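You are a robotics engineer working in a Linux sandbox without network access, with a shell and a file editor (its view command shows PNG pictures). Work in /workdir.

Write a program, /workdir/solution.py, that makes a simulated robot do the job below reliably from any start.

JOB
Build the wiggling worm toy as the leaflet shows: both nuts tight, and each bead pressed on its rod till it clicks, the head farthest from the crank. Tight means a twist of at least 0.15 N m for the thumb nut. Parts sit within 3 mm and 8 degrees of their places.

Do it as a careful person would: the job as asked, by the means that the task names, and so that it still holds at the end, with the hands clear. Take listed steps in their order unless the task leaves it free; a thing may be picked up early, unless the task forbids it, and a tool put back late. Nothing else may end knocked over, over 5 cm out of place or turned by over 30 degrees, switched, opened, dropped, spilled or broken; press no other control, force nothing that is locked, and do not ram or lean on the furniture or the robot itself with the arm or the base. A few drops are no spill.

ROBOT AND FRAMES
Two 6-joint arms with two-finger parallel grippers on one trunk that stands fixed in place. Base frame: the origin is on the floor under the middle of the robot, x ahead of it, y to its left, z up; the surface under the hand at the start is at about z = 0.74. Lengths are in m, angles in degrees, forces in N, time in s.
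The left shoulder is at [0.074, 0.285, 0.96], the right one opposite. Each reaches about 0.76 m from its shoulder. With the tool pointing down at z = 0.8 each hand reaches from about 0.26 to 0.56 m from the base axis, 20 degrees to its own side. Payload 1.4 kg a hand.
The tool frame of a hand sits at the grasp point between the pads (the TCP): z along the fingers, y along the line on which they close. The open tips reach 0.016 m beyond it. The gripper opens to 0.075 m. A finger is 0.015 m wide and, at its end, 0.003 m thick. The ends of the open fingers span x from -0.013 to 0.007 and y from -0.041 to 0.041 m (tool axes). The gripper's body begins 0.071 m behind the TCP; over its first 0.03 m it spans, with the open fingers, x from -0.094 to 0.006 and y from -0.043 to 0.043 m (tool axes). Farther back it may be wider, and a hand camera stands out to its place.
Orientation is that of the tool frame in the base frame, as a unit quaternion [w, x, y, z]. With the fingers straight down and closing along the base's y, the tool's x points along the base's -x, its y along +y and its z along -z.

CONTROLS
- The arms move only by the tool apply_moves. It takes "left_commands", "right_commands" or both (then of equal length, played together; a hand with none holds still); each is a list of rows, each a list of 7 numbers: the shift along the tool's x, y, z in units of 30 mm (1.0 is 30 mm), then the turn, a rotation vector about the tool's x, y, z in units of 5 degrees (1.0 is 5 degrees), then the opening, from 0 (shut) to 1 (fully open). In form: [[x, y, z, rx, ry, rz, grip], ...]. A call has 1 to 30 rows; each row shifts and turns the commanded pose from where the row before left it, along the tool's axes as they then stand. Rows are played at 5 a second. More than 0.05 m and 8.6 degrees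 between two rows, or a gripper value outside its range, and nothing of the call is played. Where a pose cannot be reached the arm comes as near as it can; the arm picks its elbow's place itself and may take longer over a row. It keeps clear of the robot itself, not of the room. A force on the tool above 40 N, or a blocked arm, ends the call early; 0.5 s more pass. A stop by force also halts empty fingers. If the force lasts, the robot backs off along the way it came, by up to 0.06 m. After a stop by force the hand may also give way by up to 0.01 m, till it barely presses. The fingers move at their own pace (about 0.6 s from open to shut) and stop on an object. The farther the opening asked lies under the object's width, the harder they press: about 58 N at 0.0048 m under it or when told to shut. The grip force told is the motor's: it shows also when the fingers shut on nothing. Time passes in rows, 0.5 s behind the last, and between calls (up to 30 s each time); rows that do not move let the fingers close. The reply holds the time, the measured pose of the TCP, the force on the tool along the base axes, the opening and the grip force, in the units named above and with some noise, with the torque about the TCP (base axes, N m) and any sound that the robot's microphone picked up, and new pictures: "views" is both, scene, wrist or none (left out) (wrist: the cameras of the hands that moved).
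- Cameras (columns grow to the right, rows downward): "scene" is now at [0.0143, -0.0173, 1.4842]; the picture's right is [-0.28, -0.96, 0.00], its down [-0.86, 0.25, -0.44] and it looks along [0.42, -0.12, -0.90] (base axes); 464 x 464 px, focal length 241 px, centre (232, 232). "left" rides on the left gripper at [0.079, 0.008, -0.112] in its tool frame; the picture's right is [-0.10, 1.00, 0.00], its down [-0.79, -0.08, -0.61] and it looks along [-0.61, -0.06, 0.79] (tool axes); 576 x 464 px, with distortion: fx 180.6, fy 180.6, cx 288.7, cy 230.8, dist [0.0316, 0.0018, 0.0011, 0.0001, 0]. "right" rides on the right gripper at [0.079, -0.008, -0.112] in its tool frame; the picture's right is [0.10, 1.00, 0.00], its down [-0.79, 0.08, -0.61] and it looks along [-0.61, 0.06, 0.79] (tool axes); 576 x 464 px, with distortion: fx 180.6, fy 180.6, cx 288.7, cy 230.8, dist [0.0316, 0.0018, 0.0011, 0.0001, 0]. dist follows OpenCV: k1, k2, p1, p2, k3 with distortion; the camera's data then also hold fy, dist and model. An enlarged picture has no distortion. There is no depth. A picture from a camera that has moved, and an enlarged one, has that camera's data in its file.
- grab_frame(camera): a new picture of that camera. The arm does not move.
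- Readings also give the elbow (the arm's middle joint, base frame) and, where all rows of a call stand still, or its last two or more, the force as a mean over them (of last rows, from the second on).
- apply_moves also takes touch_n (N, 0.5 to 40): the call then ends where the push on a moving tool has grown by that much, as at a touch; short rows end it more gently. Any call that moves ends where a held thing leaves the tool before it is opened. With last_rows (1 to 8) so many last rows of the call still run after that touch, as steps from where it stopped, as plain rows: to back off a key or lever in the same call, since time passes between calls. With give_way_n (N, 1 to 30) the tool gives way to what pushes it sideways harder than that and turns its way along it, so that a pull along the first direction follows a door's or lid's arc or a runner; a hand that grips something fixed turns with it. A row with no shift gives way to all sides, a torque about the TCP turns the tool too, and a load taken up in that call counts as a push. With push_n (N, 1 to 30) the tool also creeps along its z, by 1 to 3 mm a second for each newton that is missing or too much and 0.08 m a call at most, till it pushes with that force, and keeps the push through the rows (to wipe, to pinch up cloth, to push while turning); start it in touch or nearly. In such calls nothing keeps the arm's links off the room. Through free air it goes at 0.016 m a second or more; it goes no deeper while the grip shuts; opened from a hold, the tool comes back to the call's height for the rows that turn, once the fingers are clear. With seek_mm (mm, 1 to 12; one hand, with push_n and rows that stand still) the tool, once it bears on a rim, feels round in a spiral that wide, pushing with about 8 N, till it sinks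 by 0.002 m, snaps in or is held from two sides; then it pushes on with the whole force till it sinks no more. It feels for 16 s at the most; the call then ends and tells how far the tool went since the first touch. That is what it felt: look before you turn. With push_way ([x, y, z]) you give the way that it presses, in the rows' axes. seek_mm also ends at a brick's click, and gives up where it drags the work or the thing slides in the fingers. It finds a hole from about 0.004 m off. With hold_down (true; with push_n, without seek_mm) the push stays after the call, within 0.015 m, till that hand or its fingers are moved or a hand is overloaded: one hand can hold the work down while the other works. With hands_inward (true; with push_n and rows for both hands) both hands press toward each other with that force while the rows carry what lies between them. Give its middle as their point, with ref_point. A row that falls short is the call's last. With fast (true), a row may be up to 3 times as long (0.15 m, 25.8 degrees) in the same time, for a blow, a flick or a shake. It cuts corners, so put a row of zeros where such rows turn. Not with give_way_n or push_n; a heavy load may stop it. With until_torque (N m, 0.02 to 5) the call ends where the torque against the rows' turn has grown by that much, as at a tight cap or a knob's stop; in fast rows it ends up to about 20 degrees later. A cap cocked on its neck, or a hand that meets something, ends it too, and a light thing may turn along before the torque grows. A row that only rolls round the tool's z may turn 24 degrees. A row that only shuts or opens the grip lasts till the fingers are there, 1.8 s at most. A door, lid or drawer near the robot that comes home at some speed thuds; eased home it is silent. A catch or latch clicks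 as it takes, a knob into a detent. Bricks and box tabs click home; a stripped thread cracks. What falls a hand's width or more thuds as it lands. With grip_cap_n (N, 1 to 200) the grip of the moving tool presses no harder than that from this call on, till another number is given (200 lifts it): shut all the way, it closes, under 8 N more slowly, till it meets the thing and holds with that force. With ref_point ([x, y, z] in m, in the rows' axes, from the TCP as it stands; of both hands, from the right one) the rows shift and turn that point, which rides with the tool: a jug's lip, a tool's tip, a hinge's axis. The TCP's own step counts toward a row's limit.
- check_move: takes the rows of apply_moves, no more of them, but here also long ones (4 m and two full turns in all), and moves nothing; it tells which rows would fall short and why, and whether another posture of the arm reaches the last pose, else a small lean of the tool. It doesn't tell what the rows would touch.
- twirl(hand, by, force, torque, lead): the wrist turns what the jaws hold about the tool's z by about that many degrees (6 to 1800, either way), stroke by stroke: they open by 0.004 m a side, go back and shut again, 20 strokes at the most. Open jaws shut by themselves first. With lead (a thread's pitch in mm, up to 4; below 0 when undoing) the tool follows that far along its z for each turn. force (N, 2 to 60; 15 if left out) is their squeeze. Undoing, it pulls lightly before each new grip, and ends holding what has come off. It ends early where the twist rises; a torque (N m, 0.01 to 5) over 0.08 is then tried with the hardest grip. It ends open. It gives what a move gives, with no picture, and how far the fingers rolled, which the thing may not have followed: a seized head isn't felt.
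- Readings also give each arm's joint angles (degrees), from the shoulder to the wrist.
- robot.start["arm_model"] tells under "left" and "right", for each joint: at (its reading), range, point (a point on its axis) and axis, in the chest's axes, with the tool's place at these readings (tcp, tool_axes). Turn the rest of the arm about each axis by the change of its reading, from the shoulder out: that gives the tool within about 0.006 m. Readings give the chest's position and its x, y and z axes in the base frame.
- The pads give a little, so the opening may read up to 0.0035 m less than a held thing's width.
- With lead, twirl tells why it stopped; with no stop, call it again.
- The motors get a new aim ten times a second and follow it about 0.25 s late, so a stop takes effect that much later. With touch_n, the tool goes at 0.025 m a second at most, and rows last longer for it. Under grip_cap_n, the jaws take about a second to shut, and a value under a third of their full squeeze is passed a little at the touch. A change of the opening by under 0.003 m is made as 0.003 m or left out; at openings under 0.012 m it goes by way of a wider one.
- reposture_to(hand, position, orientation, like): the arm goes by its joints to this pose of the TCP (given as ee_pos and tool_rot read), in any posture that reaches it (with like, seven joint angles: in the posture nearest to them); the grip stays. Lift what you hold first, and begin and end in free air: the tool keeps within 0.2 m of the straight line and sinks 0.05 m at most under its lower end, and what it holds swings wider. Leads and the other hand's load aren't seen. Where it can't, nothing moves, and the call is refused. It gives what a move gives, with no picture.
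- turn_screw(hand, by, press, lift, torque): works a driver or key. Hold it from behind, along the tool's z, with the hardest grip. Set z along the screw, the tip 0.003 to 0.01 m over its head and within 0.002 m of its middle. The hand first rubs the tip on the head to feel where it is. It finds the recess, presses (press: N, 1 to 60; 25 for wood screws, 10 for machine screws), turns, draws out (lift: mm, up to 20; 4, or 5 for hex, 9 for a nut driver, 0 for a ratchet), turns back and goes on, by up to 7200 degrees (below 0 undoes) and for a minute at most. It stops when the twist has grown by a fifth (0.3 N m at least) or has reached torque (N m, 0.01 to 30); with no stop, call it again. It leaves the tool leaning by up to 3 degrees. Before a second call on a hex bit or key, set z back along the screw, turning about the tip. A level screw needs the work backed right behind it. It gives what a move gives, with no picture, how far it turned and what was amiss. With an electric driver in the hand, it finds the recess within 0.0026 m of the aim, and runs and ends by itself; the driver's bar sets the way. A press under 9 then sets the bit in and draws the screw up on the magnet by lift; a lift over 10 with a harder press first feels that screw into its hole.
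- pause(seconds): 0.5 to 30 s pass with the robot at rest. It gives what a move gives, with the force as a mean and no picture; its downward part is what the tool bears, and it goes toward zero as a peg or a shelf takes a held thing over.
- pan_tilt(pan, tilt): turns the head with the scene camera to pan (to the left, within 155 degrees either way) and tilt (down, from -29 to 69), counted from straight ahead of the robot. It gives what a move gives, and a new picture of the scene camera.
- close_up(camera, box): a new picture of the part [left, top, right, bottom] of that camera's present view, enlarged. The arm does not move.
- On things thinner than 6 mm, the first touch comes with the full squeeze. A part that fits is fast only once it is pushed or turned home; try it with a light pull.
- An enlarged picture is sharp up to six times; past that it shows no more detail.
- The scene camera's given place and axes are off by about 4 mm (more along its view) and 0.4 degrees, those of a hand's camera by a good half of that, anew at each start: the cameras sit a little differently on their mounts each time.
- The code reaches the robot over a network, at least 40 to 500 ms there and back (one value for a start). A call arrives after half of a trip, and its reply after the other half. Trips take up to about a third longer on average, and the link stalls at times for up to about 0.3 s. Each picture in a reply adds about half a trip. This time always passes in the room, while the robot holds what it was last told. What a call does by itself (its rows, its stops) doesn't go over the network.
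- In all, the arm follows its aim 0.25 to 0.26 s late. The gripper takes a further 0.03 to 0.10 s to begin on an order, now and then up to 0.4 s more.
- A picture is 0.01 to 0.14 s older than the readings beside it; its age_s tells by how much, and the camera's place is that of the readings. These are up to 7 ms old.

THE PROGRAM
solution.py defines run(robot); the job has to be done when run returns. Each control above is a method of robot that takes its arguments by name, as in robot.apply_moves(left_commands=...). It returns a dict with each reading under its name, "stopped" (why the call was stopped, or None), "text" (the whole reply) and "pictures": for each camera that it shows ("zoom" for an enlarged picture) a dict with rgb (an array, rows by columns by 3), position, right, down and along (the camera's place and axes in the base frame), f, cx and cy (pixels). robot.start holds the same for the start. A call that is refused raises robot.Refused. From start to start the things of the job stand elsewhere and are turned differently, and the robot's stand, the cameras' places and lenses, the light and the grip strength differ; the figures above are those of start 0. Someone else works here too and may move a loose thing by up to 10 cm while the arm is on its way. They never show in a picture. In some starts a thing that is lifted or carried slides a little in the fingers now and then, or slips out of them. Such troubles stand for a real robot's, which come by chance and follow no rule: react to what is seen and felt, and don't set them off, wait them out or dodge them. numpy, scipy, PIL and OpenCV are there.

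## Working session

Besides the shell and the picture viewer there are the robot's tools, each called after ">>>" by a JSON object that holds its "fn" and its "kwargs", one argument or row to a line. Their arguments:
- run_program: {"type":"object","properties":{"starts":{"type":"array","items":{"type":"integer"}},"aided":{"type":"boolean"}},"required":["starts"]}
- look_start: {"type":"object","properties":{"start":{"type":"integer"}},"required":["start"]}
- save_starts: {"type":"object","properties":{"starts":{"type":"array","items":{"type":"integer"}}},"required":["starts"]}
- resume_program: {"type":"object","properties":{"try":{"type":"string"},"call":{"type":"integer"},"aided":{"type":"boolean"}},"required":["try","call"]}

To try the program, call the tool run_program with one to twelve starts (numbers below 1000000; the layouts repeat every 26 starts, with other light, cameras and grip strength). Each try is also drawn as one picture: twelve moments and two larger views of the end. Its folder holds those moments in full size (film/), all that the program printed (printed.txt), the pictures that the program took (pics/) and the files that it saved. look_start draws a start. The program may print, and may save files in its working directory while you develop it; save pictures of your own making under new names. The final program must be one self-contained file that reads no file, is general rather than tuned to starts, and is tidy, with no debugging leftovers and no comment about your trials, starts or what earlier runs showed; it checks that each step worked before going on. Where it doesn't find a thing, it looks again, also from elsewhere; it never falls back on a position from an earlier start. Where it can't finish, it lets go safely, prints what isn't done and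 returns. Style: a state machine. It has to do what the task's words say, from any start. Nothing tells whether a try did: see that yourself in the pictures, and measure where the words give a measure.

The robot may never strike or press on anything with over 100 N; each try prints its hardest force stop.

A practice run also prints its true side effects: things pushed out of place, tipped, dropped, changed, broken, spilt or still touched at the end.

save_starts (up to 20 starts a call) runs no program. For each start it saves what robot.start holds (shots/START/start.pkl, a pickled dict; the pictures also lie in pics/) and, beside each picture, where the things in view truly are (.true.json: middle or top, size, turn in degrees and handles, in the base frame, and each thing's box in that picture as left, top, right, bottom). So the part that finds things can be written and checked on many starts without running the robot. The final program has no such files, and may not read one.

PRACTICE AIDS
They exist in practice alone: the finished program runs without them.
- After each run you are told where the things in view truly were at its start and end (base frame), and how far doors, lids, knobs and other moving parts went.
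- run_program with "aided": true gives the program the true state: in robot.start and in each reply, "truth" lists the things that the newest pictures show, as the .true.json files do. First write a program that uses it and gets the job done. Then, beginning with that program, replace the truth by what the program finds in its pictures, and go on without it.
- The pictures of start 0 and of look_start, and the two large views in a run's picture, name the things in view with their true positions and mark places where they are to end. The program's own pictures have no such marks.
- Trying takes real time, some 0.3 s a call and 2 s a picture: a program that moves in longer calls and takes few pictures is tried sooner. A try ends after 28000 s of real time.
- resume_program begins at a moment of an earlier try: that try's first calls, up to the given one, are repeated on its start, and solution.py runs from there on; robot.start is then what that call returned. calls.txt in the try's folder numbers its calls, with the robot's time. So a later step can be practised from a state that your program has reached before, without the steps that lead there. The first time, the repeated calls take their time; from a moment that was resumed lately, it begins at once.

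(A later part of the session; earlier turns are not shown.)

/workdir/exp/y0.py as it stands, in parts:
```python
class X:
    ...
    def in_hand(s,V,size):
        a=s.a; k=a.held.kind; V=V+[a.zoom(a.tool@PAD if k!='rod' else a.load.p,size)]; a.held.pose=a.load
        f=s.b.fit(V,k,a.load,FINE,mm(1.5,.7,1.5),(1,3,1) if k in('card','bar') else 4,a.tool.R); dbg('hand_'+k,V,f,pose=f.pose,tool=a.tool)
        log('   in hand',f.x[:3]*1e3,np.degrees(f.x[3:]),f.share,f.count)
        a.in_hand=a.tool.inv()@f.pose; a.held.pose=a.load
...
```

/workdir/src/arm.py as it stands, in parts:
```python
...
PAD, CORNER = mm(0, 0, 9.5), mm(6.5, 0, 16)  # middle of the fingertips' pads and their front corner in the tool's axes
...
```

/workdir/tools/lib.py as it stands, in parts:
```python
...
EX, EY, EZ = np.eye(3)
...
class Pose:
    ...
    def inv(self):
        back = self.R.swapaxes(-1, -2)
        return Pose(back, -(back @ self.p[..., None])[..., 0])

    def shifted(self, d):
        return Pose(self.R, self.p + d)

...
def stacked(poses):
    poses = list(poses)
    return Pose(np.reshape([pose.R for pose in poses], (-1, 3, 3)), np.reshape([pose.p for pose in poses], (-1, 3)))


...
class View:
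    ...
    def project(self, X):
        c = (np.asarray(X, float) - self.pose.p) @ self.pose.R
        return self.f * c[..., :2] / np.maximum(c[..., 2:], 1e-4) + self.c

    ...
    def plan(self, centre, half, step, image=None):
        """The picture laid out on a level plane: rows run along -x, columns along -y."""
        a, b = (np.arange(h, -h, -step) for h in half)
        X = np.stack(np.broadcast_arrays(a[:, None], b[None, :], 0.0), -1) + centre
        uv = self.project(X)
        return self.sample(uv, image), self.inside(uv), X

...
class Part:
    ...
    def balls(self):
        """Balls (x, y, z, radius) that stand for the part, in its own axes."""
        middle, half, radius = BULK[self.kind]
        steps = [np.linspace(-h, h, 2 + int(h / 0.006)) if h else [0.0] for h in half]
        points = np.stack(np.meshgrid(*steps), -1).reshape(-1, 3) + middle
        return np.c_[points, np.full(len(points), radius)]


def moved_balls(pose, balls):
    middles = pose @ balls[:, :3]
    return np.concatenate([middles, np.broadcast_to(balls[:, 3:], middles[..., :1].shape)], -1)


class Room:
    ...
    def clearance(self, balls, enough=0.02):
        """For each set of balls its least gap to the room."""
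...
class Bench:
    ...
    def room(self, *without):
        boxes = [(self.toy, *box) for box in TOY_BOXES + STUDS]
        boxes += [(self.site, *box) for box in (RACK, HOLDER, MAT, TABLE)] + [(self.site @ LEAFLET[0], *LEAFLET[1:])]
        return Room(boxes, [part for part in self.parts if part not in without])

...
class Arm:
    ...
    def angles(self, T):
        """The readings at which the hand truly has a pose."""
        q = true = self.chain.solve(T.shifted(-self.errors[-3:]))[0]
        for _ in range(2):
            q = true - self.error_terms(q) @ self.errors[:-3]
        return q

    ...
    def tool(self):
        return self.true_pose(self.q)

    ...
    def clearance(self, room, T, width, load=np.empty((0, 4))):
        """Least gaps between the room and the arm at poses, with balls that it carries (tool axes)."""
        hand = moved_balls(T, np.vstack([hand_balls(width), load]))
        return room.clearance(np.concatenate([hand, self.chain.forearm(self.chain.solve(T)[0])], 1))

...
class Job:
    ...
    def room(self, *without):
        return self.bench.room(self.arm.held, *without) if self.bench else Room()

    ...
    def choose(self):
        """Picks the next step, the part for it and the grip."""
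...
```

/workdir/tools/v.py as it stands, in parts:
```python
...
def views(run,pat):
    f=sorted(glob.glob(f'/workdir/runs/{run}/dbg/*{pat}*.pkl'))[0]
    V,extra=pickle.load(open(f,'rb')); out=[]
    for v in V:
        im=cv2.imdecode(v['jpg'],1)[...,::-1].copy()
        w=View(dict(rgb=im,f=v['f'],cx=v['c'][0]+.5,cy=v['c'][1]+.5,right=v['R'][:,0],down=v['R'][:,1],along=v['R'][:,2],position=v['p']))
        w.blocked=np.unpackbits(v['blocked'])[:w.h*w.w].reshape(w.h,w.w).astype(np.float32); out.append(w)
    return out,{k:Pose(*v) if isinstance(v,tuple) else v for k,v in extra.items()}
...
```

>>> {"fn": "run_program", "kwargs": {
  "starts": [15,12]
}}

```text
start 15: the program ran to its end; ended at 1042 s after 759 calls; force stops 0; side effects: none; picture: runs/024_start15/film.png
truly, at the start (base frame, m): guide bar middle [0.265, 0.037, 0.758], turned -90.0 degrees; grass card middle [0.51, 0.037, 0.773], turned -90.0 degrees; push rod middle [0.32, 0.304, 0.791], turned -90.0 degrees; push rod middle [0.37, 0.304, 0.791], turned -90.0 degrees; push rod middle [0.42, 0.304, 0.791], turned -90.0 degrees; push rod middle [0.47, 0.304, 0.791], turned -90.0 degrees; push rod middle [0.32, 0.256, 0.791], turned -90.0 degrees; push rod middle [0.37, 0.256, 0.791], turned -90.0 degrees; push rod middle [0.42, 0.256, 0.791], turned -90.0 degrees; push rod middle [0.47, 0.256, 0.791], turned -90.0 degrees; thumb nut middle [0.321, -0.122, 0.755], turned -49.0 degrees; thumb nut middle [0.331, -0.06, 0.755], turned -43.0 degrees; head bead middle [0.407, -0.286, 0.762], turned 0.0 degrees; body bead middle [0.216, -0.072, 0.762], turned 99.0 degrees; body bead middle [0.527, -0.269, 0.762], turned -2.0 degrees; body bead middle [0.37, -0.237,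 0.762], turned 35.0 degrees
truly, at the end (base frame, m): guide bar middle [0.406, 0.035, 0.832], turned -95.0 degrees; grass card middle [0.375, 0.039, 0.784], turned -96.0 degrees; push rod middle [0.415, 0.14, 0.857], turned -111.0 degrees; push rod middle [0.41, 0.08, 0.848], turned -110.0 degrees; push rod middle [0.405, 0.02, 0.848], turned -110.0 degrees; push rod middle [0.4, -0.039, 0.857], turned -125.0 degrees; push rod middle [0.412, 0.11, 0.854], turned -110.0 degrees; push rod middle [0.408, 0.05, 0.845], turned -110.0 degrees; push rod middle [0.403, -0.01, 0.854], turned -111.0 degrees; push rod middle [0.395, -0.069, 0.854], turned -140.0 degrees; thumb nut middle [0.392, -0.11, 0.847], turned -90.0 degrees; thumb nut middle [0.42, 0.18, 0.847], turned -10.0 degrees; head bead middle [0.407, -0.286, 0.762], turned 0.0 degrees; body bead middle [0.216, -0.072, 0.762], turned 99.0 degrees; body bead middle [0.527, -0.269, 0.762], turned -2.0 degrees; body bead middle [0.37, -0.237, 0.762], turned 35.0 degrees
the right arm can't get where it has to
Not done: grey bead on rod 2, grey bead on rod 4, grey bead on rod 6, grey bead on rod 8, blue bead on rod 3, blue bead on rod 5, blue bead on rod 7, head on rod 1

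start 12: the program ran to its end; ended at 1897 s after 1159 calls; force stops 0; side effects: none; picture: runs/024_start12/film.png
truly, at the start (base frame, m): guide bar middle [0.365, -0.063, 0.758], turned -90.0 degrees; grass card middle [0.61, -0.063, 0.773], turned -90.0 degrees; push rod middle [0.42, 0.204, 0.791], turned -90.0 degrees; push rod middle [0.47, 0.204, 0.791], turned -90.0 degrees; push rod middle [0.52, 0.204, 0.791], turned -90.0 degrees; push rod middle [0.57, 0.204, 0.791], turned -90.0 degrees; push rod middle [0.42, 0.156, 0.791], turned -90.0 degrees; push rod middle [0.47, 0.156, 0.791], turned -90.0 degrees; push rod middle [0.52, 0.156, 0.791], turned -90.0 degrees; push rod middle [0.57, 0.156, 0.791], turned -90.0 degrees; thumb nut middle [0.432, -0.183, 0.755], turned 19.0 degrees; thumb nut middle [0.421, 0.033, 0.755], turned -139.0 degrees; body bead middle [0.472, -0.353, 0.762], turned -37.0 degrees; body bead middle [0.679, -0.364, 0.762], turned 81.0 degrees; body bead middle [0.331, -0.303, 0.762], turned -13.0 degrees; body bead middle [0.321, -0.392, 0.762], turned -66.0 degrees
truly, at the end (base frame, m): guide bar middle [0.502, -0.054, 0.832], turned -95.0 degrees; grass card middle [0.47, -0.051, 0.784], turned -95.0 degrees; push rod middle [0.511, 0.05, 0.857], turned -94.0 degrees; push rod middle [0.509, 0.022, 0.855], turned -87.0 degrees; push rod middle [0.506, -0.008, 0.849], turned -110.0 degrees; push rod middle [0.501, -0.069, 0.847], turned -110.0 degrees; push rod middle [0.494, -0.157, 0.855], turned -110.0 degrees; push rod middle [0.497, -0.129, 0.857], turned -124.0 degrees; push rod middle [0.496, -0.1, 0.853], turned -110.0 degrees; push rod middle [0.502, -0.04, 0.846], turned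 -106.0 degrees; thumb nut middle [0.489, -0.199, 0.847], turned 51.0 degrees; thumb nut middle [0.513, 0.092, 0.847], turned -147.0 degrees; head bead middle [0.569, -0.389, 0.762], turned 145.0 degrees; body bead middle [0.511, 0.024, 0.895], turned 24.0 degrees; body bead middle [0.679, -0.364, 0.762], turned 81.0 degrees; body bead middle [0.494, -0.102, 0.892], turned 28.0 degrees
the part doesn't go in
Not done: blue bead on rod 3, blue bead on rod 5, blue bead on rod 7, head on rod 1
```

```bash
cd /workdir; tools/lg 024_start15 ' look | toy |stroke left|twist' 150 | sed -n '1,75p'; echo ...; tools/lg 024_start15 ' look | toy ' 170 | tail -14
```

```text
[0 0] SURVEY 
[10 9] find card [0.9]
[10 9] find rod [0.9 0.85 0.91 0.84 0.73 0.92 0.84 0.77]
[10 9] site [406.16 41.46 749.] 0.498 0.862 {'card': 1, 'bar': 1, 'nut': 2, 'rod': 8, 'grey': 4, 'blue': 3, 'head': 1}
[10 9] CALIBRATE 
[16 19] fingers left [1.82 1.26 -1.26] 0.745
[27 38] fingers right [-0.14 1.9 0.18] 0.667
[31 46] CHOOSE [('card', 0)]
[31 46] APPROACH 
[32 52] plan left 2.015 at [99.22 -0.12 2.88] [27. 60. 58. 50. 68. -64.] pitch [22. 1.15]
[35 58] seen card [-1.56 0.36 -0.02] [-0.12 2.74 -0.13] 0.572 183
[35 58] TAKE 
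[41 65] gripped 2.4 [1.75 -0.32 -0.39] 51.0
[44 66] in hand [0.68 0.1 -0.64] [-0.06 0.76 0.11] 0.836 92 0.838
[44 66] INSERT 
[48 70] in hand [-0.86 -0.04 0.7] [0.01 -0.57 -0.05] 0.851 245 0.854
[52 75] miss [0.7 -0.27 20.66] [0.55 -0.27 20.33] entry 21.7
[52 75] miss [0.7 -0.27 20.66] [0.55 -0.27 20.33] entry 21.7
[53 81] miss [0.07 1.02 16.17] [-0.59 1.02 14.76] entry 21.7
[54 83] miss [0.16 0.05 0.31] [-0.02 0.05 -0.34] entry 21.7
[57 83] in hand [0.2 0.22 0.48] [-0.32 0.15 0.05] 0.821 188 0.823
[57 83] miss [0.31 -0.13 -0.13] [0.62 -0.12 -0.91] entry 21.7
[57 83] RELEASE 
[61 86] seen card [0.45 -0.11 -0.7] [0.16 0.03 0.08] 0.815 234
[61 86] placed [0.45 -0.11 -0.7] [0.16 0.03 0.08] True
[61 86] CHOOSE [('card', 0)]
[61 86] CHOOSE [('bar', 0)]
[61 86] APPROACH 
[62 92] plan right 1.132 at [-144.94 -0.51 9.33] [58. 32. 114. 14. 79. -27.] pitch [22. 0.29]
[65 99] seen bar [-0.13 -0.11 0.03] [-0.18 2.17 0.03] 0.841 297
[65 99] TAKE 
[70 104] gripped 31.6 [0.13 0.3 0.44] 52.0
[73 106] in hand [0.09 0.15 0.5] [0.42 0.19 -0.09] 0.842 251 0.842
[73 106] INSERT 
[77 110] in hand [0.09 -0.15 0.06] [1.4 -0.05 -0.47] 0.897 463 0.899
[81 115] miss [1.1 -0.56 26.84] [1.07 -0.56 26.89] entry 33.2
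[81 115] miss [1.1 -0.56 26.84] [1.07 -0.56 26.89] entry 33.2
[82 117] miss [0.34 0.01 0.19] [0.13 0.01 -0.04] entry 33.2
[85 117] in hand [-0.07 0.05 0.03] [-0.06 0.14 0.] 0.829 440 0.829
[85 117] miss [0.67 -0.66 0.77] [0.52 -0.66 0.5] entry 33.2
[85 117] RELEASE 
[89 121] seen bar [0.06 -0.02 0.] [-0.11 -0.31 -0.04] 0.854 409
[89 121] placed [0.06 -0.02 0.] [-0.11 -0.31 -0.04] True
[89 121] CHOOSE [('bar', 0)]
[89 121] CHOOSE [('nut', 0)]
[89 121] APPROACH 
[90 128] plan left 1.611 at [-79.67 -96.54 7.83] [54. 41. 100. 16. 89. -5.] pitch [21.98 -2.14]
[93 134] seen nut [-0.11 0.4 -0.66] [-0.71 1.98 -2.1] 0.9 135
[93 134] TAKE 
[99 141] gripped 24.3 [0.28 -0.59 -0.26] 50.8
[102 142] in hand [0.22 0.08 0.12] [-0.05 0.62 0.07] 0.971 100 0.971
[102 142] INSERT 
[106 148] in hand [-0.29 -0.01 0.42] [-0. -0.05 0.43] 0.92 115 0.928
[109 151] miss [0.8 0.27 15.93] entry 15.0
[109 151] miss [0.8 0.27 15.93] entry 15.0
[110 157] miss [1. -0.89 16.11] entry 15.0
[114 158] in hand [0.06 0.03 -0.12] [-0.03 0.04 0.] 0.935 115 0.927
[119 164] miss [0.79 -0.08 15.83] entry 15.0
[119 164] miss [0.79 -0.08 15.83] entry 15.0
[120 170] miss [-5.57 2.29 6.52] entry 15.0
[121 171] miss [-5.46 2.24 6.01] entry 15.0
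[124 171] in hand [-0.02 -0.02 -0.] [-0.06 -0.83 -0.05] 0.968 121 0.976
[124 171] miss [-0.81 0.73 6.14] entry 15.0
[124 171] RELEASE 
[129 174] seen nut [-0.92 0.72 0.52] [0. 0. -1.13] 0.956 218
[129 174] placed [-0.9 0.74 6.52] [0. 0. -1.13] True
[129 174] CHOOSE [('nut', 0)]
[129 174] SCREW 
[133 179] seen nut [0.2 -0.54 -0.12] [0. 0. -0.38] 0.91 142
[140 189] seen nut [0.33 1.01 -0.3] [0. 0. -0.67] 0.91 142
[147 202] seen nut [0.03 -0.12 -0.43] [0. 0. -1.61] 0.891 139
[154 214] seen nut [0.06 -0.12 -0.42] [0. 0. -0.17] 0.893 134
[161 227] seen nut [0.07 -0.01 -0.29] [0. 0. -0.59] 0.94 141
[168 240] seen nut [-0.01 -0.04 -0.33] [0. 0. -0.62] 0.92 138
[175 252] seen nut [0.02 0. -0.3] [0. 0. -0.4] 0.88 132
...
[743 1015] CHOOSE [('grey', 1)]
[743 1015] APPROACH 
[744 1021] plan right 0.683 at [-44.75 -210.8 17.2] [24. 14. 150. -19. 87. -1.] pitch [34. 0.]
[747 1026] seen grey [-1.56 -4.01 -1.28] [0. 0. 0.] 0.458 66
[747 1026] TAKE 
[752 1031] gripped 25.9 [0.82 0.63 -0.8] 51.4
[755 1033] in hand [-1.46 0.15 5.36] [] 0.489 44 0.63
[755 1033] INSERT 
[756 1033] NO ROUTE right [0.33 -0.17 0.8] [0.4 0.11 0.94]
[756 1033] TROUBLE Hindered("the right arm can't get where it has to")
[756 1033] RECOVER 
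[756 1033] SET_DOWN 
[756 1033] GIVE_UP 
[759 1042] END [('grey', 1), ('grey', 3), ('grey', 5), ('grey', 7), ('blue', 2), ('blue', 4), ('blue', 6), ('head', 0)] cpu 31.77
```

View /workdir/runs/024_start12/film.png

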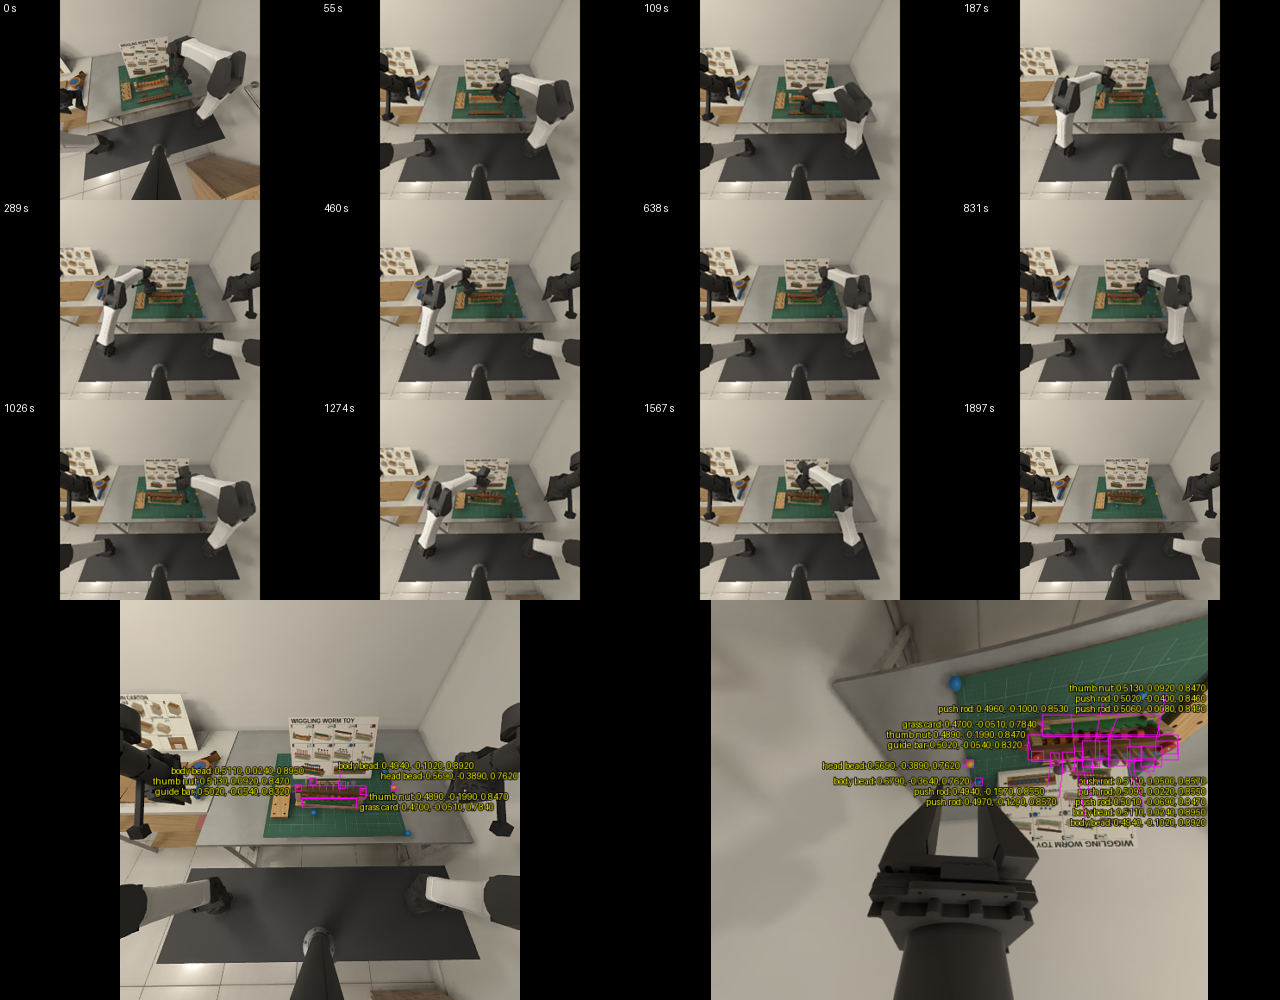

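```bash
cd /workdir && for s in 15 12; do grep -E "twist|stroke |SCREW|TROUBLE" runs/024_start$s/log.txt | awk '/twist/{printf "%s:%.2f/%.1f/%.1f ",$4,$5,$7,$9; next} /stroke left [0-9]/{printf "%.1f ",$7; next} {print ""; print}'; done; echo; grep CHOOSE runs/024_start12/log.txt | awk '{printf "%s%s%s%s ",$1,$2,$4,$5}' | tr -d "'()"; echo; tools/lg 024_start12 ' look | toy ' 150 | awk '/grey., 1/{f=1} f' | uniq | cut -c1-130 | head -150
```

```text
[129 174] SCREW 

[129 174]    stroke left (16, -80, 40)
6.1 5.7 5.3 5.0 4.6 4.3 4.1 3.7 3.4 3.0 2.6 2.3 2.0 1.6 1.3 1.1 0.6 0.4 32:0.05/-0.0/-0.6 24:0.07/-0.0/-0.4 16:0.07/-0.0/-0.8 8:0.05/-0.0/-0.3 0:0.17/0.1/-1.2 -3:0.23/0.4/-1.3 -6:0.20/0.5/-1.8 -9:0.22/1.7/-2.2 
[318 462] SCREW 

[318 462]    stroke right (16, -30, 90)
6.0 5.7 5.4 5.1 4.6 4.5 4.0 3.8 3.2 2.9 2.5 2.3 1.8 1.6 1.2 0.7 0.5 0.1 82:0.04/-0.0/-0.7 74:0.04/-0.0/-0.7 66:0.06/-0.0/-0.7 58:0.10/-0.0/-0.6 50:0.08/-0.0/-0.8 42:0.16/-0.0/-1.5 39:0.21/-0.0/-1.6 36:0.26/-0.0/-2.1 33:0.28/-0.0/-2.3 30:0.33/0.1/-2.5 27:0.22/3.0/-1.7 
[756 1033] TROUBLE Hindered("the right arm can't get where it has to")

[152 253] SCREW 

[152 253]    stroke left (22, -90, 30)
6.1 5.7 5.4 5.1 4.7 4.5 4.1 3.8 3.4 3.0 2.7 2.4 2.0 1.7 1.3 1.0 0.6 0.1 22:0.03/0.2/-0.5 14:0.06/0.2/-0.8 6:0.05/0.2/-1.1 -2:0.07/0.3/-0.9 -10:0.12/0.3/-1.3 -18:0.18/0.3/-1.7 -21:0.33/0.4/-2.1 -24:0.31/0.6/-2.4 -27:0.35/3.0/-2.5 
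[338 618] SCREW 

[338 618]    stroke right (16, -40, 80)
6.2 5.8 5.4 5.1 4.8 4.5 4.1 3.8 3.4 3.0 2.7 2.4 1.9 1.6 1.3 1.0 0.7 0.6 72:0.05/0.0/-0.5 64:0.06/-0.0/-0.5 56:0.05/-0.0/-0.7 48:0.06/-0.1/-0.6 40:0.04/-0.1/-0.8 32:0.10/-0.1/-0.9 24:0.20/-0.1/-1.6 21:0.26/-0.0/-2.1 18:0.24/2.6/-2.1 
[1156 1888] TROUBLE Hindered("the part doesn't go in")

[3159][card,0] [61104][card,0] [61104][bar,0] [92152][bar,0] [92152][nut,0] [152253][nut,0] [310576][nut,1] [338618][nut,1] [498943][rod,7] [5591039][rod,7] [5591039][rod,6] [6241140][rod,6] [6241140][rod,5] [6541191][rod,5] [6541191][rod,4] [6831233][rod,4] [6831233][rod,3] [7111273][rod,3] [7111273][rod,2] [7371310][rod,2] [7371310][rod,1] [7671358][rod,1] [7671358][rod,0] [8111422][rod,0] [8111422][grey,1] [8561487][grey,1] [8711506][grey,3] [9071556][grey,3] [9241578][grey,5] [9681637][grey,5] [9861661][grey,7] [10471740][grey,7] [10661765][blue,2] 
[811 1422] CHOOSE [('grey', 1)]
[811 1422] APPROACH 
[812 1431] plan right 0.737 at [-5.92 -299.29 14.22] [-7. 29. 126. -10. 94. 10.] pitch [34. -0.]
[815 1436] seen grey [-1.06 -0.66 -0.69] [0. 0. 0.] 0.819 118
[815 1436] TAKE 
[821 1445] gripped 26.9 [0.53 -0.23 -0.19] 57.1
[824 1447] in hand [-0.84 -0.01 1.13] [] 0.783 72 0.772
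[824 1447] INSERT 
[829 1455] in hand [-0.63 0.05 0.91] [] 0.852 92 0.841
[830 1455] seen rod [0.58 0.39 -0.02] [-0. -0.66 0.] 0.854 123
[838 1469] miss [2.93 1.27 14.32] entry 16.5
[842 1471] in hand [0.03 -0. -0.] [] 0.869 93 0.888
[843 1471] seen rod [1.16 0.46 0.49] [-1.31 1.58 -0.] 0.812 117
[847 1480] miss [0.48 -1.28 10.18] entry 16.5
[848 1482] miss [3.19 0.71 0.82] entry 16.5
[851 1482] in hand [0.03 -0.01 -0.04] [] 0.774 72 0.777
[851 1482] miss [3.57 1.53 0.37] entry 16.5
[851 1482] RELEASE 
[856 1487] seen grey [1.14 -2.36 1.57] [0. 0. 0.] 0.708 138
[856 1487] placed [1.31 -2.27 1.57] [0. 0. 0.] True
[856 1487] CHOOSE [('grey', 1)]
[856 1487] PRESS 
[856 1487] press right [35. 49. 49. 52. 84. -6.] pitch [28. -0.]
[860 1492] seen grey [0.16 0.18 -0.22] [0. 0. 0.] 0.75 162
[865 1502] TEXT heard: snap
[865 1502] pressed 8 [-3.65 -2.31 -3.8] [0.8 1.8 8.7] snap
[871 1506] seen grey [-1.91 1.39 -1.05] [0. 0. 0.] 0.736 159
[871 1506] CHOOSE [('grey', 3)]
[871 1506] APPROACH 
[871 1506] plan right 0.767 at [-162.15 -212.14 14.61] [9. 10. 149. -3. 86. -2.] pitch [22. -0.]
[874 1514] seen grey [-1.42 -1.37 -0.39] [0. 0. 0.] 0.917 132
[874 1514] TAKE 
[881 1526] gripped 26.9 [0.46 0.14 0.52] 56.5
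[884 1528] in hand [-1.05 0.05 2.28] [] 0.766 72 0.768
[884 1528] INSERT 
[889 1534] in hand [0.24 -0.01 -0.42] [] 0.793 88 0.793
[890 1534] seen rod [-1.02 0.06 -0.59] [-0.34 -2. 0.] 0.786 99
[898 1548] miss [-0.3 -0.56 8.92] entry 16.5
[899 1550] miss [2.76 1.17 1.57] entry 16.5
[902 1550] in hand [-0.97 0.23 1.39] [] 0.667 72 0.639
[902 1550] miss [3.36 2.69 0.62] entry 16.5
[902 1550] RELEASE 
[907 1556] seen grey [0.13 0.26 1.86] [0. 0. 0.] 0.725 137
[907 1556] placed [0.11 0.27 1.86] [0. 0. -0.] True
[907 1556] CHOOSE [('grey', 3)]
[907 1556] PRESS 
[907 1556] press right [30. 45. 58. 54. 83. -11.] pitch [22. -0.]
[911 1561] seen grey [-0.32 -0.49 0.5] [0. 0. 0.] 0.749 155
[918 1574] TEXT heard: snap
[918 1574] pressed 14 [-1.6 -2.18 -5.94] [1.9 0.2 14.6] snap
[924 1578] seen grey [-0.39 0.93 -1.37] [0. 0. 0.] 0.763 161
[924 1578] CHOOSE [('grey', 5)]
[924 1578] APPROACH 
[924 1578] plan right 0.728 at [-150.29 -261.22 14.18] [-2. 11. 149. -3. 88. 2.] pitch [22. -0.]
[927 1586] seen grey [-1.32 -1.11 -0.02] [0. 0. 0.] 0.979 141
[927 1586] TAKE 
[934 1597] gripped 26.9 [0.81 0.57 -0.] 57.3
[937 1599] in hand [-1. 0.04 2.24] [] 0.787 74 0.819
[937 1599] INSERT 
[942 1606] in hand [0.12 0.03 -0.24] [] 0.841 95 0.823
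[943 1606] seen rod [-1.58 0.01 -0.88] [0.29 -2.9 -0.] 0.861 124
[947 1615] miss [-0.02 -0.33 13.6] entry 16.5
[951 1617] in hand [0.15 -0.06 -0.31] [] 0.903 102 0.903
[952 1617] seen rod [0.12 0.27 0.03] [-0.54 -0.09 0.] 0.826 119
[959 1630] miss [-0.8 -0.18 10.59] entry 16.5
[960 1632] miss [3.12 0.69 1.62] entry 16.5
[963 1632] in hand [0. -0.04 0.16] [] 0.667 76 0.667
[963 1632] miss [3.35 1.11 1.85] entry 16.5
[963 1632] RELEASE 
[968 1637] seen grey [-0.87 -3.13 2.51] [0. 0. 0.] 0.795 159
[968 1637] placed [-0.64 -3.18 2.51] [0. 0. -0.] True
[968 1637] CHOOSE [('grey', 5)]
[968 1637] PRESS 
[968 1637] press right [23. 35. 72. 51. 81. -17.] pitch [22. -0.]
[972 1642] seen grey [0.22 -0.06 0.01] [0. 0. 0.] 0.768 159
[980 1657] TEXT heard: snap
[980 1657] pressed 16 [-5.11 -3.53 -9.71] [-0.5 -1. 15.4] snap
[986 1661] seen grey [-0.82 -1.58 -2.91] [0. 0. 0.] 0.8 168
[986 1661] CHOOSE [('grey', 7)]
[986 1661] APPROACH 
[986 1661] plan right 0.775 at [-59.46 -338.96 11.92] [-15. 27. 125. 5. 89. 4.] pitch [22. 0.]
[989 1669] seen grey [-1.32 0.13 0.95] [0. 0. 0.] 0.882 127
[989 1669] TAKE 
[995 1679] gripped 26.2 [-0.53 0.11 -0.55] 56.6
[998 1681] in hand [-0.25 0.02 0.3] [] 0.92 80 0.92
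[998 1681] INSERT 
[1003 1687] in hand [0.06 0.03 -0.16] [] 0.731 76 0.74
[1004 1687] seen rod [2.19 -0.9 0.9] [1.3 3.72 -0.] 0.861 124
[1009 1697] miss [2.97 0.91 14.17] entry 16.5
[1013 1699] in hand [-0.09 -0.01 0.22] [] 0.705 74 0.743
[1014 1699] seen rod [0.07 0.28 -0.05] [-0.21 0.08 -0.] 0.915 130
[1018 1708] miss [3.13 0.81 14.28] entry 16.5
[1022 1710] in hand [0.03 -0.01 -0.07] [] 0.743 78 0.733
[1023 1710] seen rod [0.08 1.22 0.16] [-2.83 0.03 -0.] 0.917 132
[1028 1719] miss [5.2 1.43 16.47] entry 16.5
[1032 1721] in hand [-0.06 -0.02 0.14] [] 0.714 75 0.724
[1033 1721] seen rod [-0.28 0.27 -0.05] [-0.92 -0.33 0.] 0.931 134
[1037 1730] miss [-1.57 0.77 8.94] entry 16.5
[1038 1732] miss [2.59 1.17 4.26] entry 16.5
[1042 1734] in hand [-0.88 0.17 1.28] [] 0.709 73 0.699
[1042 1734] miss [0.91 1.54 0.52] entry 16.5
[1042 1734] RELEASE 
[1047 1740] seen grey [-0.88 0.43 2.28] [0. 0. 0.] 0.806 150
[1047 1740] placed [-0.91 0.37 2.28] [0. 0. -0.] True
[1047 1740] CHOOSE [('grey', 7)]
[1047 1740] PRESS 
[1047 1740] press right [17. 30. 79. 47. 84. -8.] pitch [22. -0.]
[1051 1745] seen grey [-0.12 0.03 0.07] [0. 0. 0.] 0.81 170
[1060 1761] TEXT heard: snap
[1060 1761] pressed 16 [-0.25 -0.59 -7.43] [0.7 0.7 15.5] snap
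[1066 1765] seen grey [1.6 -0.41 -1.13] [0. 0. 0.] 0.822 171
[1066 1765] CHOOSE [('blue', 2)]
[1066 1765] APPROACH 
[1066 1765] plan right 0.939 at [112.49 -242.3 13.09] [-1. 52. 80. 18. 88. 2.] pitch [28. -0.]
[1069 1772] seen blue [-1.46 -0.72 0.44] [0. 0. 0.] 0.792 114
[1069 1772] TAKE 
[1074 1780] gripped 26.9 [-0.26 0.28 -1.43] 57.0
[1077 1782] in hand [0.06 -0.11 -0.54] [] 0.367 33 0.496
[1077 1782] INSERT 
[1082 1790] in hand [0.32 0.03 0.89] [] 0.301 47 0.327
[1083 1790] seen rod [-1.23 0.01 0.77] [0.16 -1.84 0.] 0.462 61
[1086 1797] miss [0.16 -0.14 10.47] entry 16.5
[1087 1799] miss [4.72 5.15 7.02] entry 16.5
[1091 1802] in hand [0.44 0.45 -0.23] [] 0.296 45 0.285
[1091 1802] miss [-1.6 3.47 7.49] entry 16.5
[1095 1806] in hand [0.42 -0.11 0.27] [] 0.247 38 0.288
[1096 1806] seen rod [-0.95 0.16 0.75] [-0.06 0.28 0.] 0.434 59
[1101 1816] miss [0.97 -0.13 13.24] entry 16.5
[1105 1818] in hand [-0.54 0.08 0.61] [] 0.349 53 0.336
[1106 1818] seen rod [-0.73 -0.02 -0.87] [0.09 1.53 0.] 0.462 61
[1110 1827] miss [2.16 0.19 9.63] entry 16.5
[1111 1829] miss [5.7 4.26 8.91] entry 16.5
[1115 1832] in hand [0.01 0.33 0.4] [] 0.26 40 0.286
[1115 1832] miss [1.27 1.14 8.95] entry 16.5
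[1119 1837] in hand [0.56 -0.05 0.69] [] 0.318 49 0.338
[1120 1837] seen rod [-1.35 -0.12 0.65] [-0.11 2.42 0.] 0.485 64
[1127 1849] miss [-0.61 0.38 14.29] entry 16.5
[1131 1851] in hand [-0.52 -0.28 1.49] [] 0.269 42 0.298
[1132 1851] seen rod [-0.11 0.1 2.52] [-0.14 0.32 -0.] 0.478 66
[1135 1859] miss [0.31 1.91 9.24] entry 16.5
[1136 1861] miss [5.02 3.16 4.89] entry 16.5
[1140 1864] in hand [0.52 0.35 -0.52] [] 0.283 43 0.333
[1140 1864] miss [0.67 2.93 4.53] entry 16.5
[1144 1868] in hand [0.23 0.14 1.31] [] 0.287 45 0.323
[1145 1868] seen rod [-0.29 0. 1.2] [0.1 0.62 0.] 0.5 72
[1150 1878] miss [0.05 -2.19 11.87] entry 16.5
[1151 1880] miss [5.64 3.5 6.36] entry 16.5
[1155 1883] in hand [0.55 0.16 -0.98] [] 0.291 44 0.308
[1155 1883] miss [1.7 -1.22 6.24] entry 16.5
[1156 1888] TROUBLE Hindered("the part doesn't go in")
```

```bash
cd /workdir && python3 tools/show.py '024_start1*' 1082_hand 1091_hand 0747_loose 0755_hand_grey 1042_hand c=4 s=.65 n=12
```

```text
13
```

View /workdir/v/a.png

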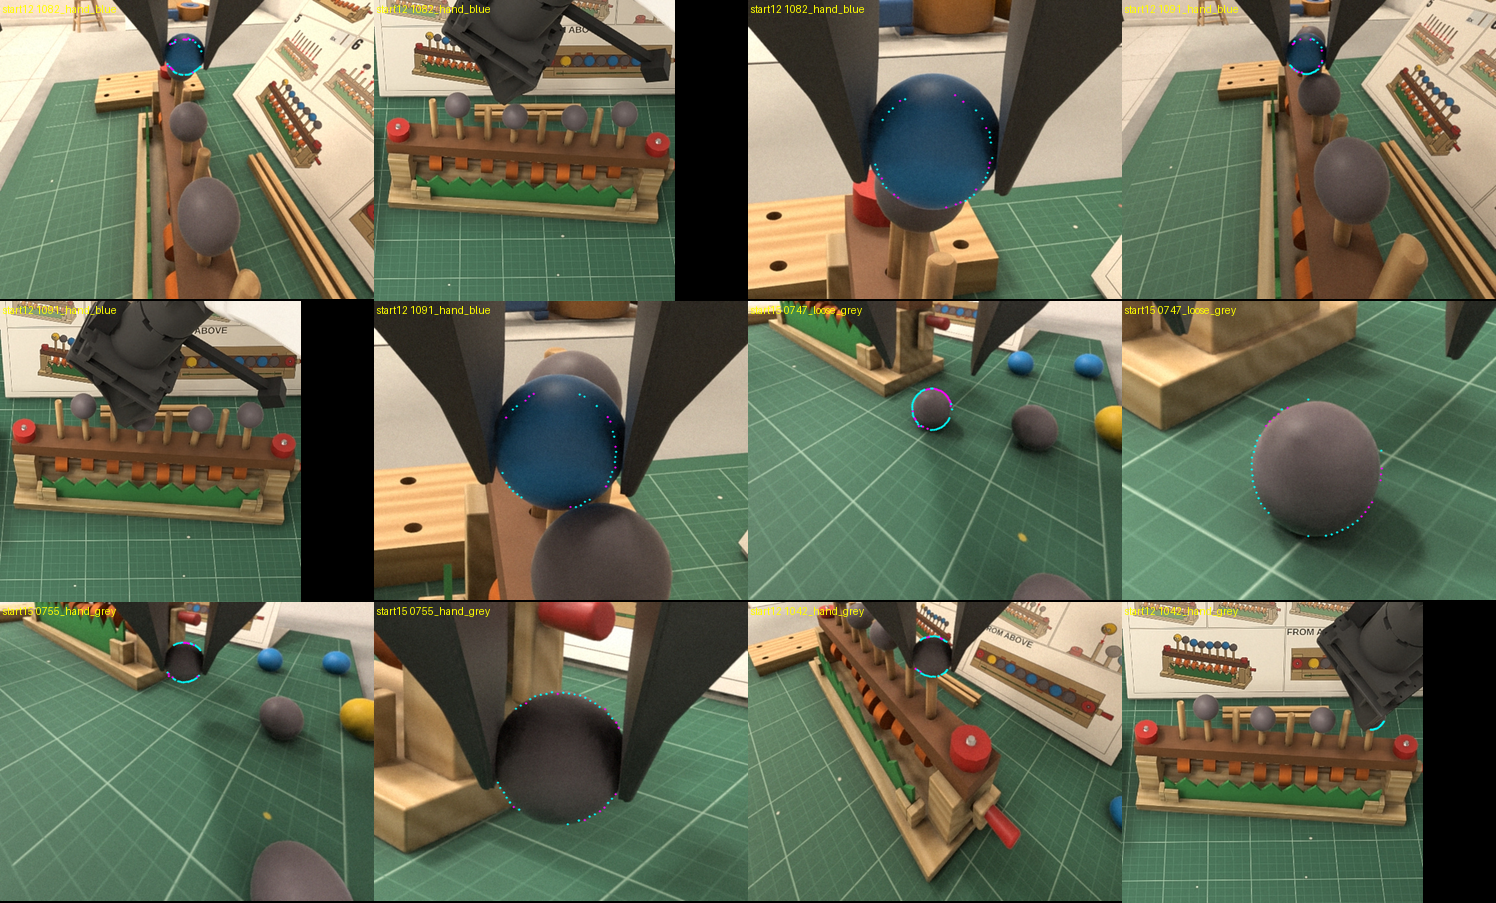

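```bash
cd /workdir && python3 tools/show.py '024_start12' 1077_hand 1069_loose 1083_fitted c=4 s=.65 n=8; cat > tools/t.py <<'E'
from v import *
V,e=views('024_start12','1077_hand'); v=V[1]
u=v.project(e['tool']@PAD).astype(int); print(u)
for d in range(-130,131,13): print(d,v.rgb[u[1]+d,u[0]],v.hue[u[1]+d,u[0]].round(),v.sat[u[1]+d,u[0]].round(2),v.rgb[u[1],u[0]+d],v.hue[u[1],u[0]+d].round(),v.sat[u[1],u[0]+d].round(2))
E
python3 tools/t.py
```

```text
7
[290 222]
-130 [ 81 114  85] 127.0 0.28 [39 40 34] 76.0 0.17
-117 [ 75 112  81] 131.0 0.33 [36 41 34] 94.0 0.16
-104 [ 70 106  80] 136.0 0.34 [43 50 58] 207.0 0.26
-91 [26 63 72] 193.0 0.65 [ 4 14 23] 208.0 0.76
-78 [19 64 83] 198.0 0.78 [14 37 51] 203.0 0.72
-65 [ 24  79 109] 201.0 0.79 [30 66 92] 205.0 0.68
-52 [ 22  85 120] 201.0 0.81 [ 38  81 113] 205.0 0.65
-39 [ 33  96 137] 203.0 0.76 [ 44  90 124] 206.0 0.64
-26 [ 38 103 143] 203.0 0.74 [ 46  98 135] 205.0 0.66
-13 [ 44 103 143] 204.0 0.69 [ 47 103 140] 204.0 0.67
0 [ 47  99 138] 206.0 0.66 [ 47  99 138] 206.0 0.66
13 [ 54 100 136] 206.0 0.6 [ 44  98 134] 205.0 0.66
26 [ 58  94 126] 207.0 0.55 [ 51 105 141] 204.0 0.65
39 [ 53  87 112] 206.0 0.53 [ 47  99 138] 205.0 0.66
52 [33 60 81] 206.0 0.59 [ 44  98 136] 205.0 0.69
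65 [23 49 64] 203.0 0.65 [ 34  84 119] 205.0 0.71
78 [23 45 58] 204.0 0.59 [26 63 90] 204.0 0.71
91 [35 49 60] 207.0 0.42 [19 34 41] 200.0 0.55
104 [57 62 68] 212.0 0.18 [25 38 47] 205.0 0.46
117 [58 81 61] 127.0 0.28 [34 35 30] 75.0 0.16
130 [59 82 62] 127.0 0.28 [31 34 27] 85.0 0.2
```

View /workdir/v/a.png

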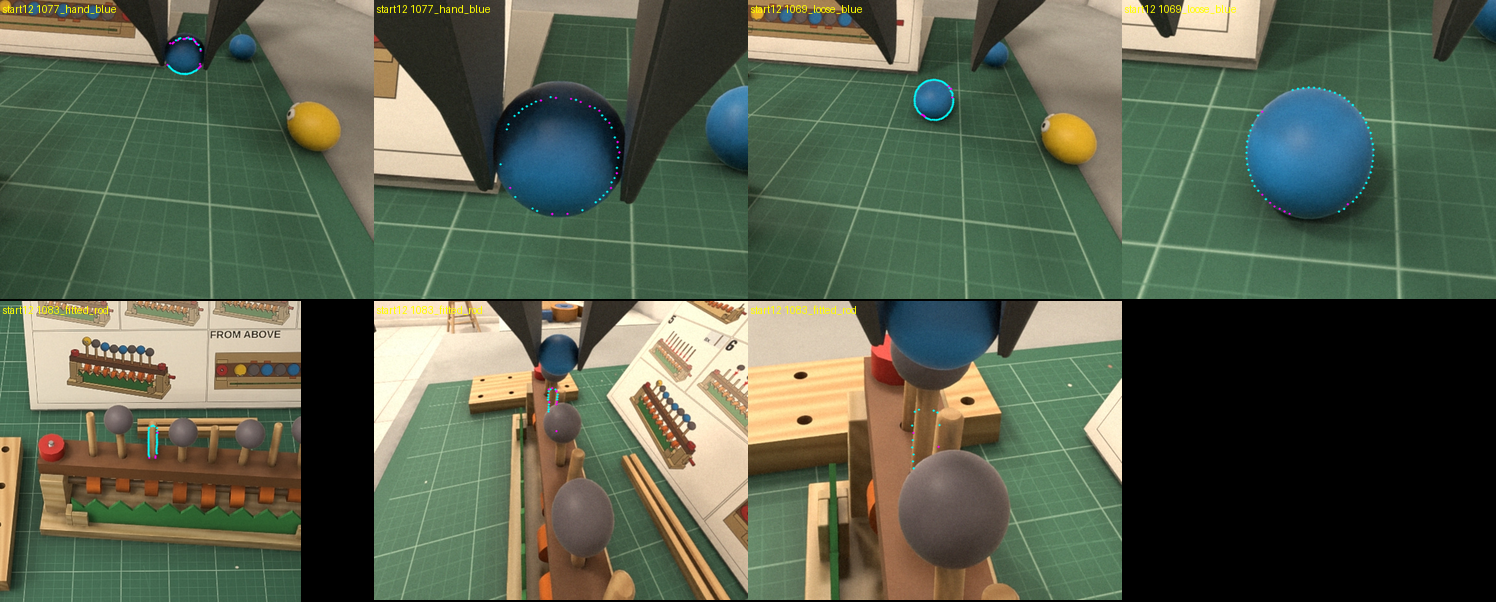

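```bash
cd /workdir && tools/lg 024_start12 ' look | toy ' 120 | uniq | awk '/^\[498 /{f=1} /^\[624 /{f=0} f' | grep -vE "APPROACH|TAKE|RELEASE|CHOOSE|INSERT" | sed 's/entry/e/' | head -64; cat >> tools/v.py <<'E'
import lib
def ck(run,n):
    class U(pickle.Unpickler):
        def persistent_load(s,i): return None
        def find_class(s,m,n): return getattr(lib,n) if hasattr(lib,n) and not m.startswith(('numpy','collections','builtins')) else super().find_class(m,n)
    return U(open(f'/workdir/runs/{run}/ck/{n}.pkl','rb')).load()
E
cat > tools/t.py <<'E'
from v import *
j=ck('024_start15',743); j.choose(); V,e=views('024_start15','0755_hand'); a=j.plan.arm; j.arm=a
a.q=a.angles(e['tool']); a.held=j.part; a.in_hand=e['tool'].inv()@e['pose']; a.width=.026
print(a.in_hand.p*1e3, j.bench.toy.inv()@a.load.p*1e3)
load=moved_balls(a.in_hand,a.held.balls())
print(a.clearance(j.room(),stacked(a.tool.shifted(h*EZ) for h in np.arange(0,.2,.01)),.026,load)*1e3)
E
python3 tools/t.py
```

```text
[498 943] seen nut [0.06 -0.29 0.11] [0. 0. 2.33] 0.859 134
[498 943] plan right 0.408 at [-99.09 203.55 42.5] [52. 53. 67. 24. 93. 9.] pitch [34. -0.23]
[501 951] seen rod [2.41 2.39 -0.31] [2.09 -1.63 0.] 0.917 99
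[508 962] gripped 6.8 [1.01 0.35 -0.46] 57.3
[511 964] in hand [1.19 0.1 -0.07] [-0.07 2.67 0.8] 0.89 89 0.89
[515 972] in hand [0.77 0.14 -2.58] [0.05 0.26 -0.62] 0.807 117 0.836
[520 981] miss [3.17 1.67 29.11] e 29.151
[521 987] miss [1.21 -0.08 28.74] e 29.151
[525 988] in hand [0.31 -0.02 -0.49] [0.03 -0.48 -0.33] 0.789 116 0.803
[531 999] miss [2.56 1.87 29.26] e 29.151
[532 1005] miss [0.78 1.23 29.12] e 29.151
[536 1006] in hand [-0.06 -0.02 0.05] [0.01 0.44 -0.1] 0.808 118 0.803
[540 1014] miss [3.8 0.94 29.59] e 29.151
[541 1020] miss [2.33 0.57 29.12] e 29.151
[545 1022] in hand [0.17 -0. -0.14] [-0.01 -0.4 0.1] 0.767 112 0.808
[550 1031] miss [-0.78 0.51 24.06] e 29.151
[551 1033] miss [0.6 -0.9 0.15] e 29.151
[554 1033] in hand [0.62 0.01 0.88] [-0.02 -0.26 0.21] 0.77 47 0.787
[554 1033] miss [0.57 0.53 -0.77] e 29.151
[559 1039] seen rod [-1.16 0.08 -0.26] [0.35 -1.27 0.] 0.825 113
[559 1039] placed [-1.16 -0. -0.26] [0.44 -1.25 -0.] True
[559 1039] plan right 0.653 at [-49.04 207.14 42.5] [48. 62. 49. 32. 91. 6.] pitch [34. 0.18]
[562 1046] seen rod [2.29 2.89 -0.5] [2.39 -1.66 -0.] 0.889 96
[570 1059] gripped 6.8 [0.9 0.31 3.63] 57.0
[573 1061] in hand [-0.17 0.37 0.8] [-0.02 2.92 0.25] 0.785 84 0.848
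[577 1068] in hand [1.51 -0.26 -3.56] [-0.03 1.29 0.42] 0.85 130 0.857
[583 1078] miss [2.87 1.91 25.89] e 26.0
[584 1085] miss [1.04 0.76 25.63] e 26.0
[588 1086] in hand [0.39 -0.09 -0.61] [-0.01 -0.46 0.07] 0.819 122 0.793
[593 1095] miss [2.86 0.67 25.76] e 26.0
[594 1101] miss [2.16 0.99 25.77] e 26.0
[598 1103] in hand [-0.09 0.05 0.15] [-0.01 0.34 0.06] 0.781 118 0.781
[603 1112] miss [4.73 1.7 25.65] e 26.0
[604 1118] miss [2.63 1.26 25.56] e 26.0
[608 1119] in hand [0.08 -0.04 -0.14] [0. -0.19 -0.02] 0.805 120 0.805
[615 1131] miss [-0.29 -0.32 22.05] e 26.0
[616 1133] miss [0.81 -0.69 0.07] e 26.0
[619 1133] in hand [0. 0.16 0.09] [-0.04 0.12 0.45] 0.851 57 0.836
[619 1133] miss [0.54 0.66 0.2] e 26.0
[-2.23  0.24 15.26] [ -43.65 -212.29   44.08]
[14.24 14.24 14.24 14.32 16.72 20.   20.   20.   20.   20.   20.   20.   20.   20.   20.   20.   20.   20.   20.   20.  ]
```

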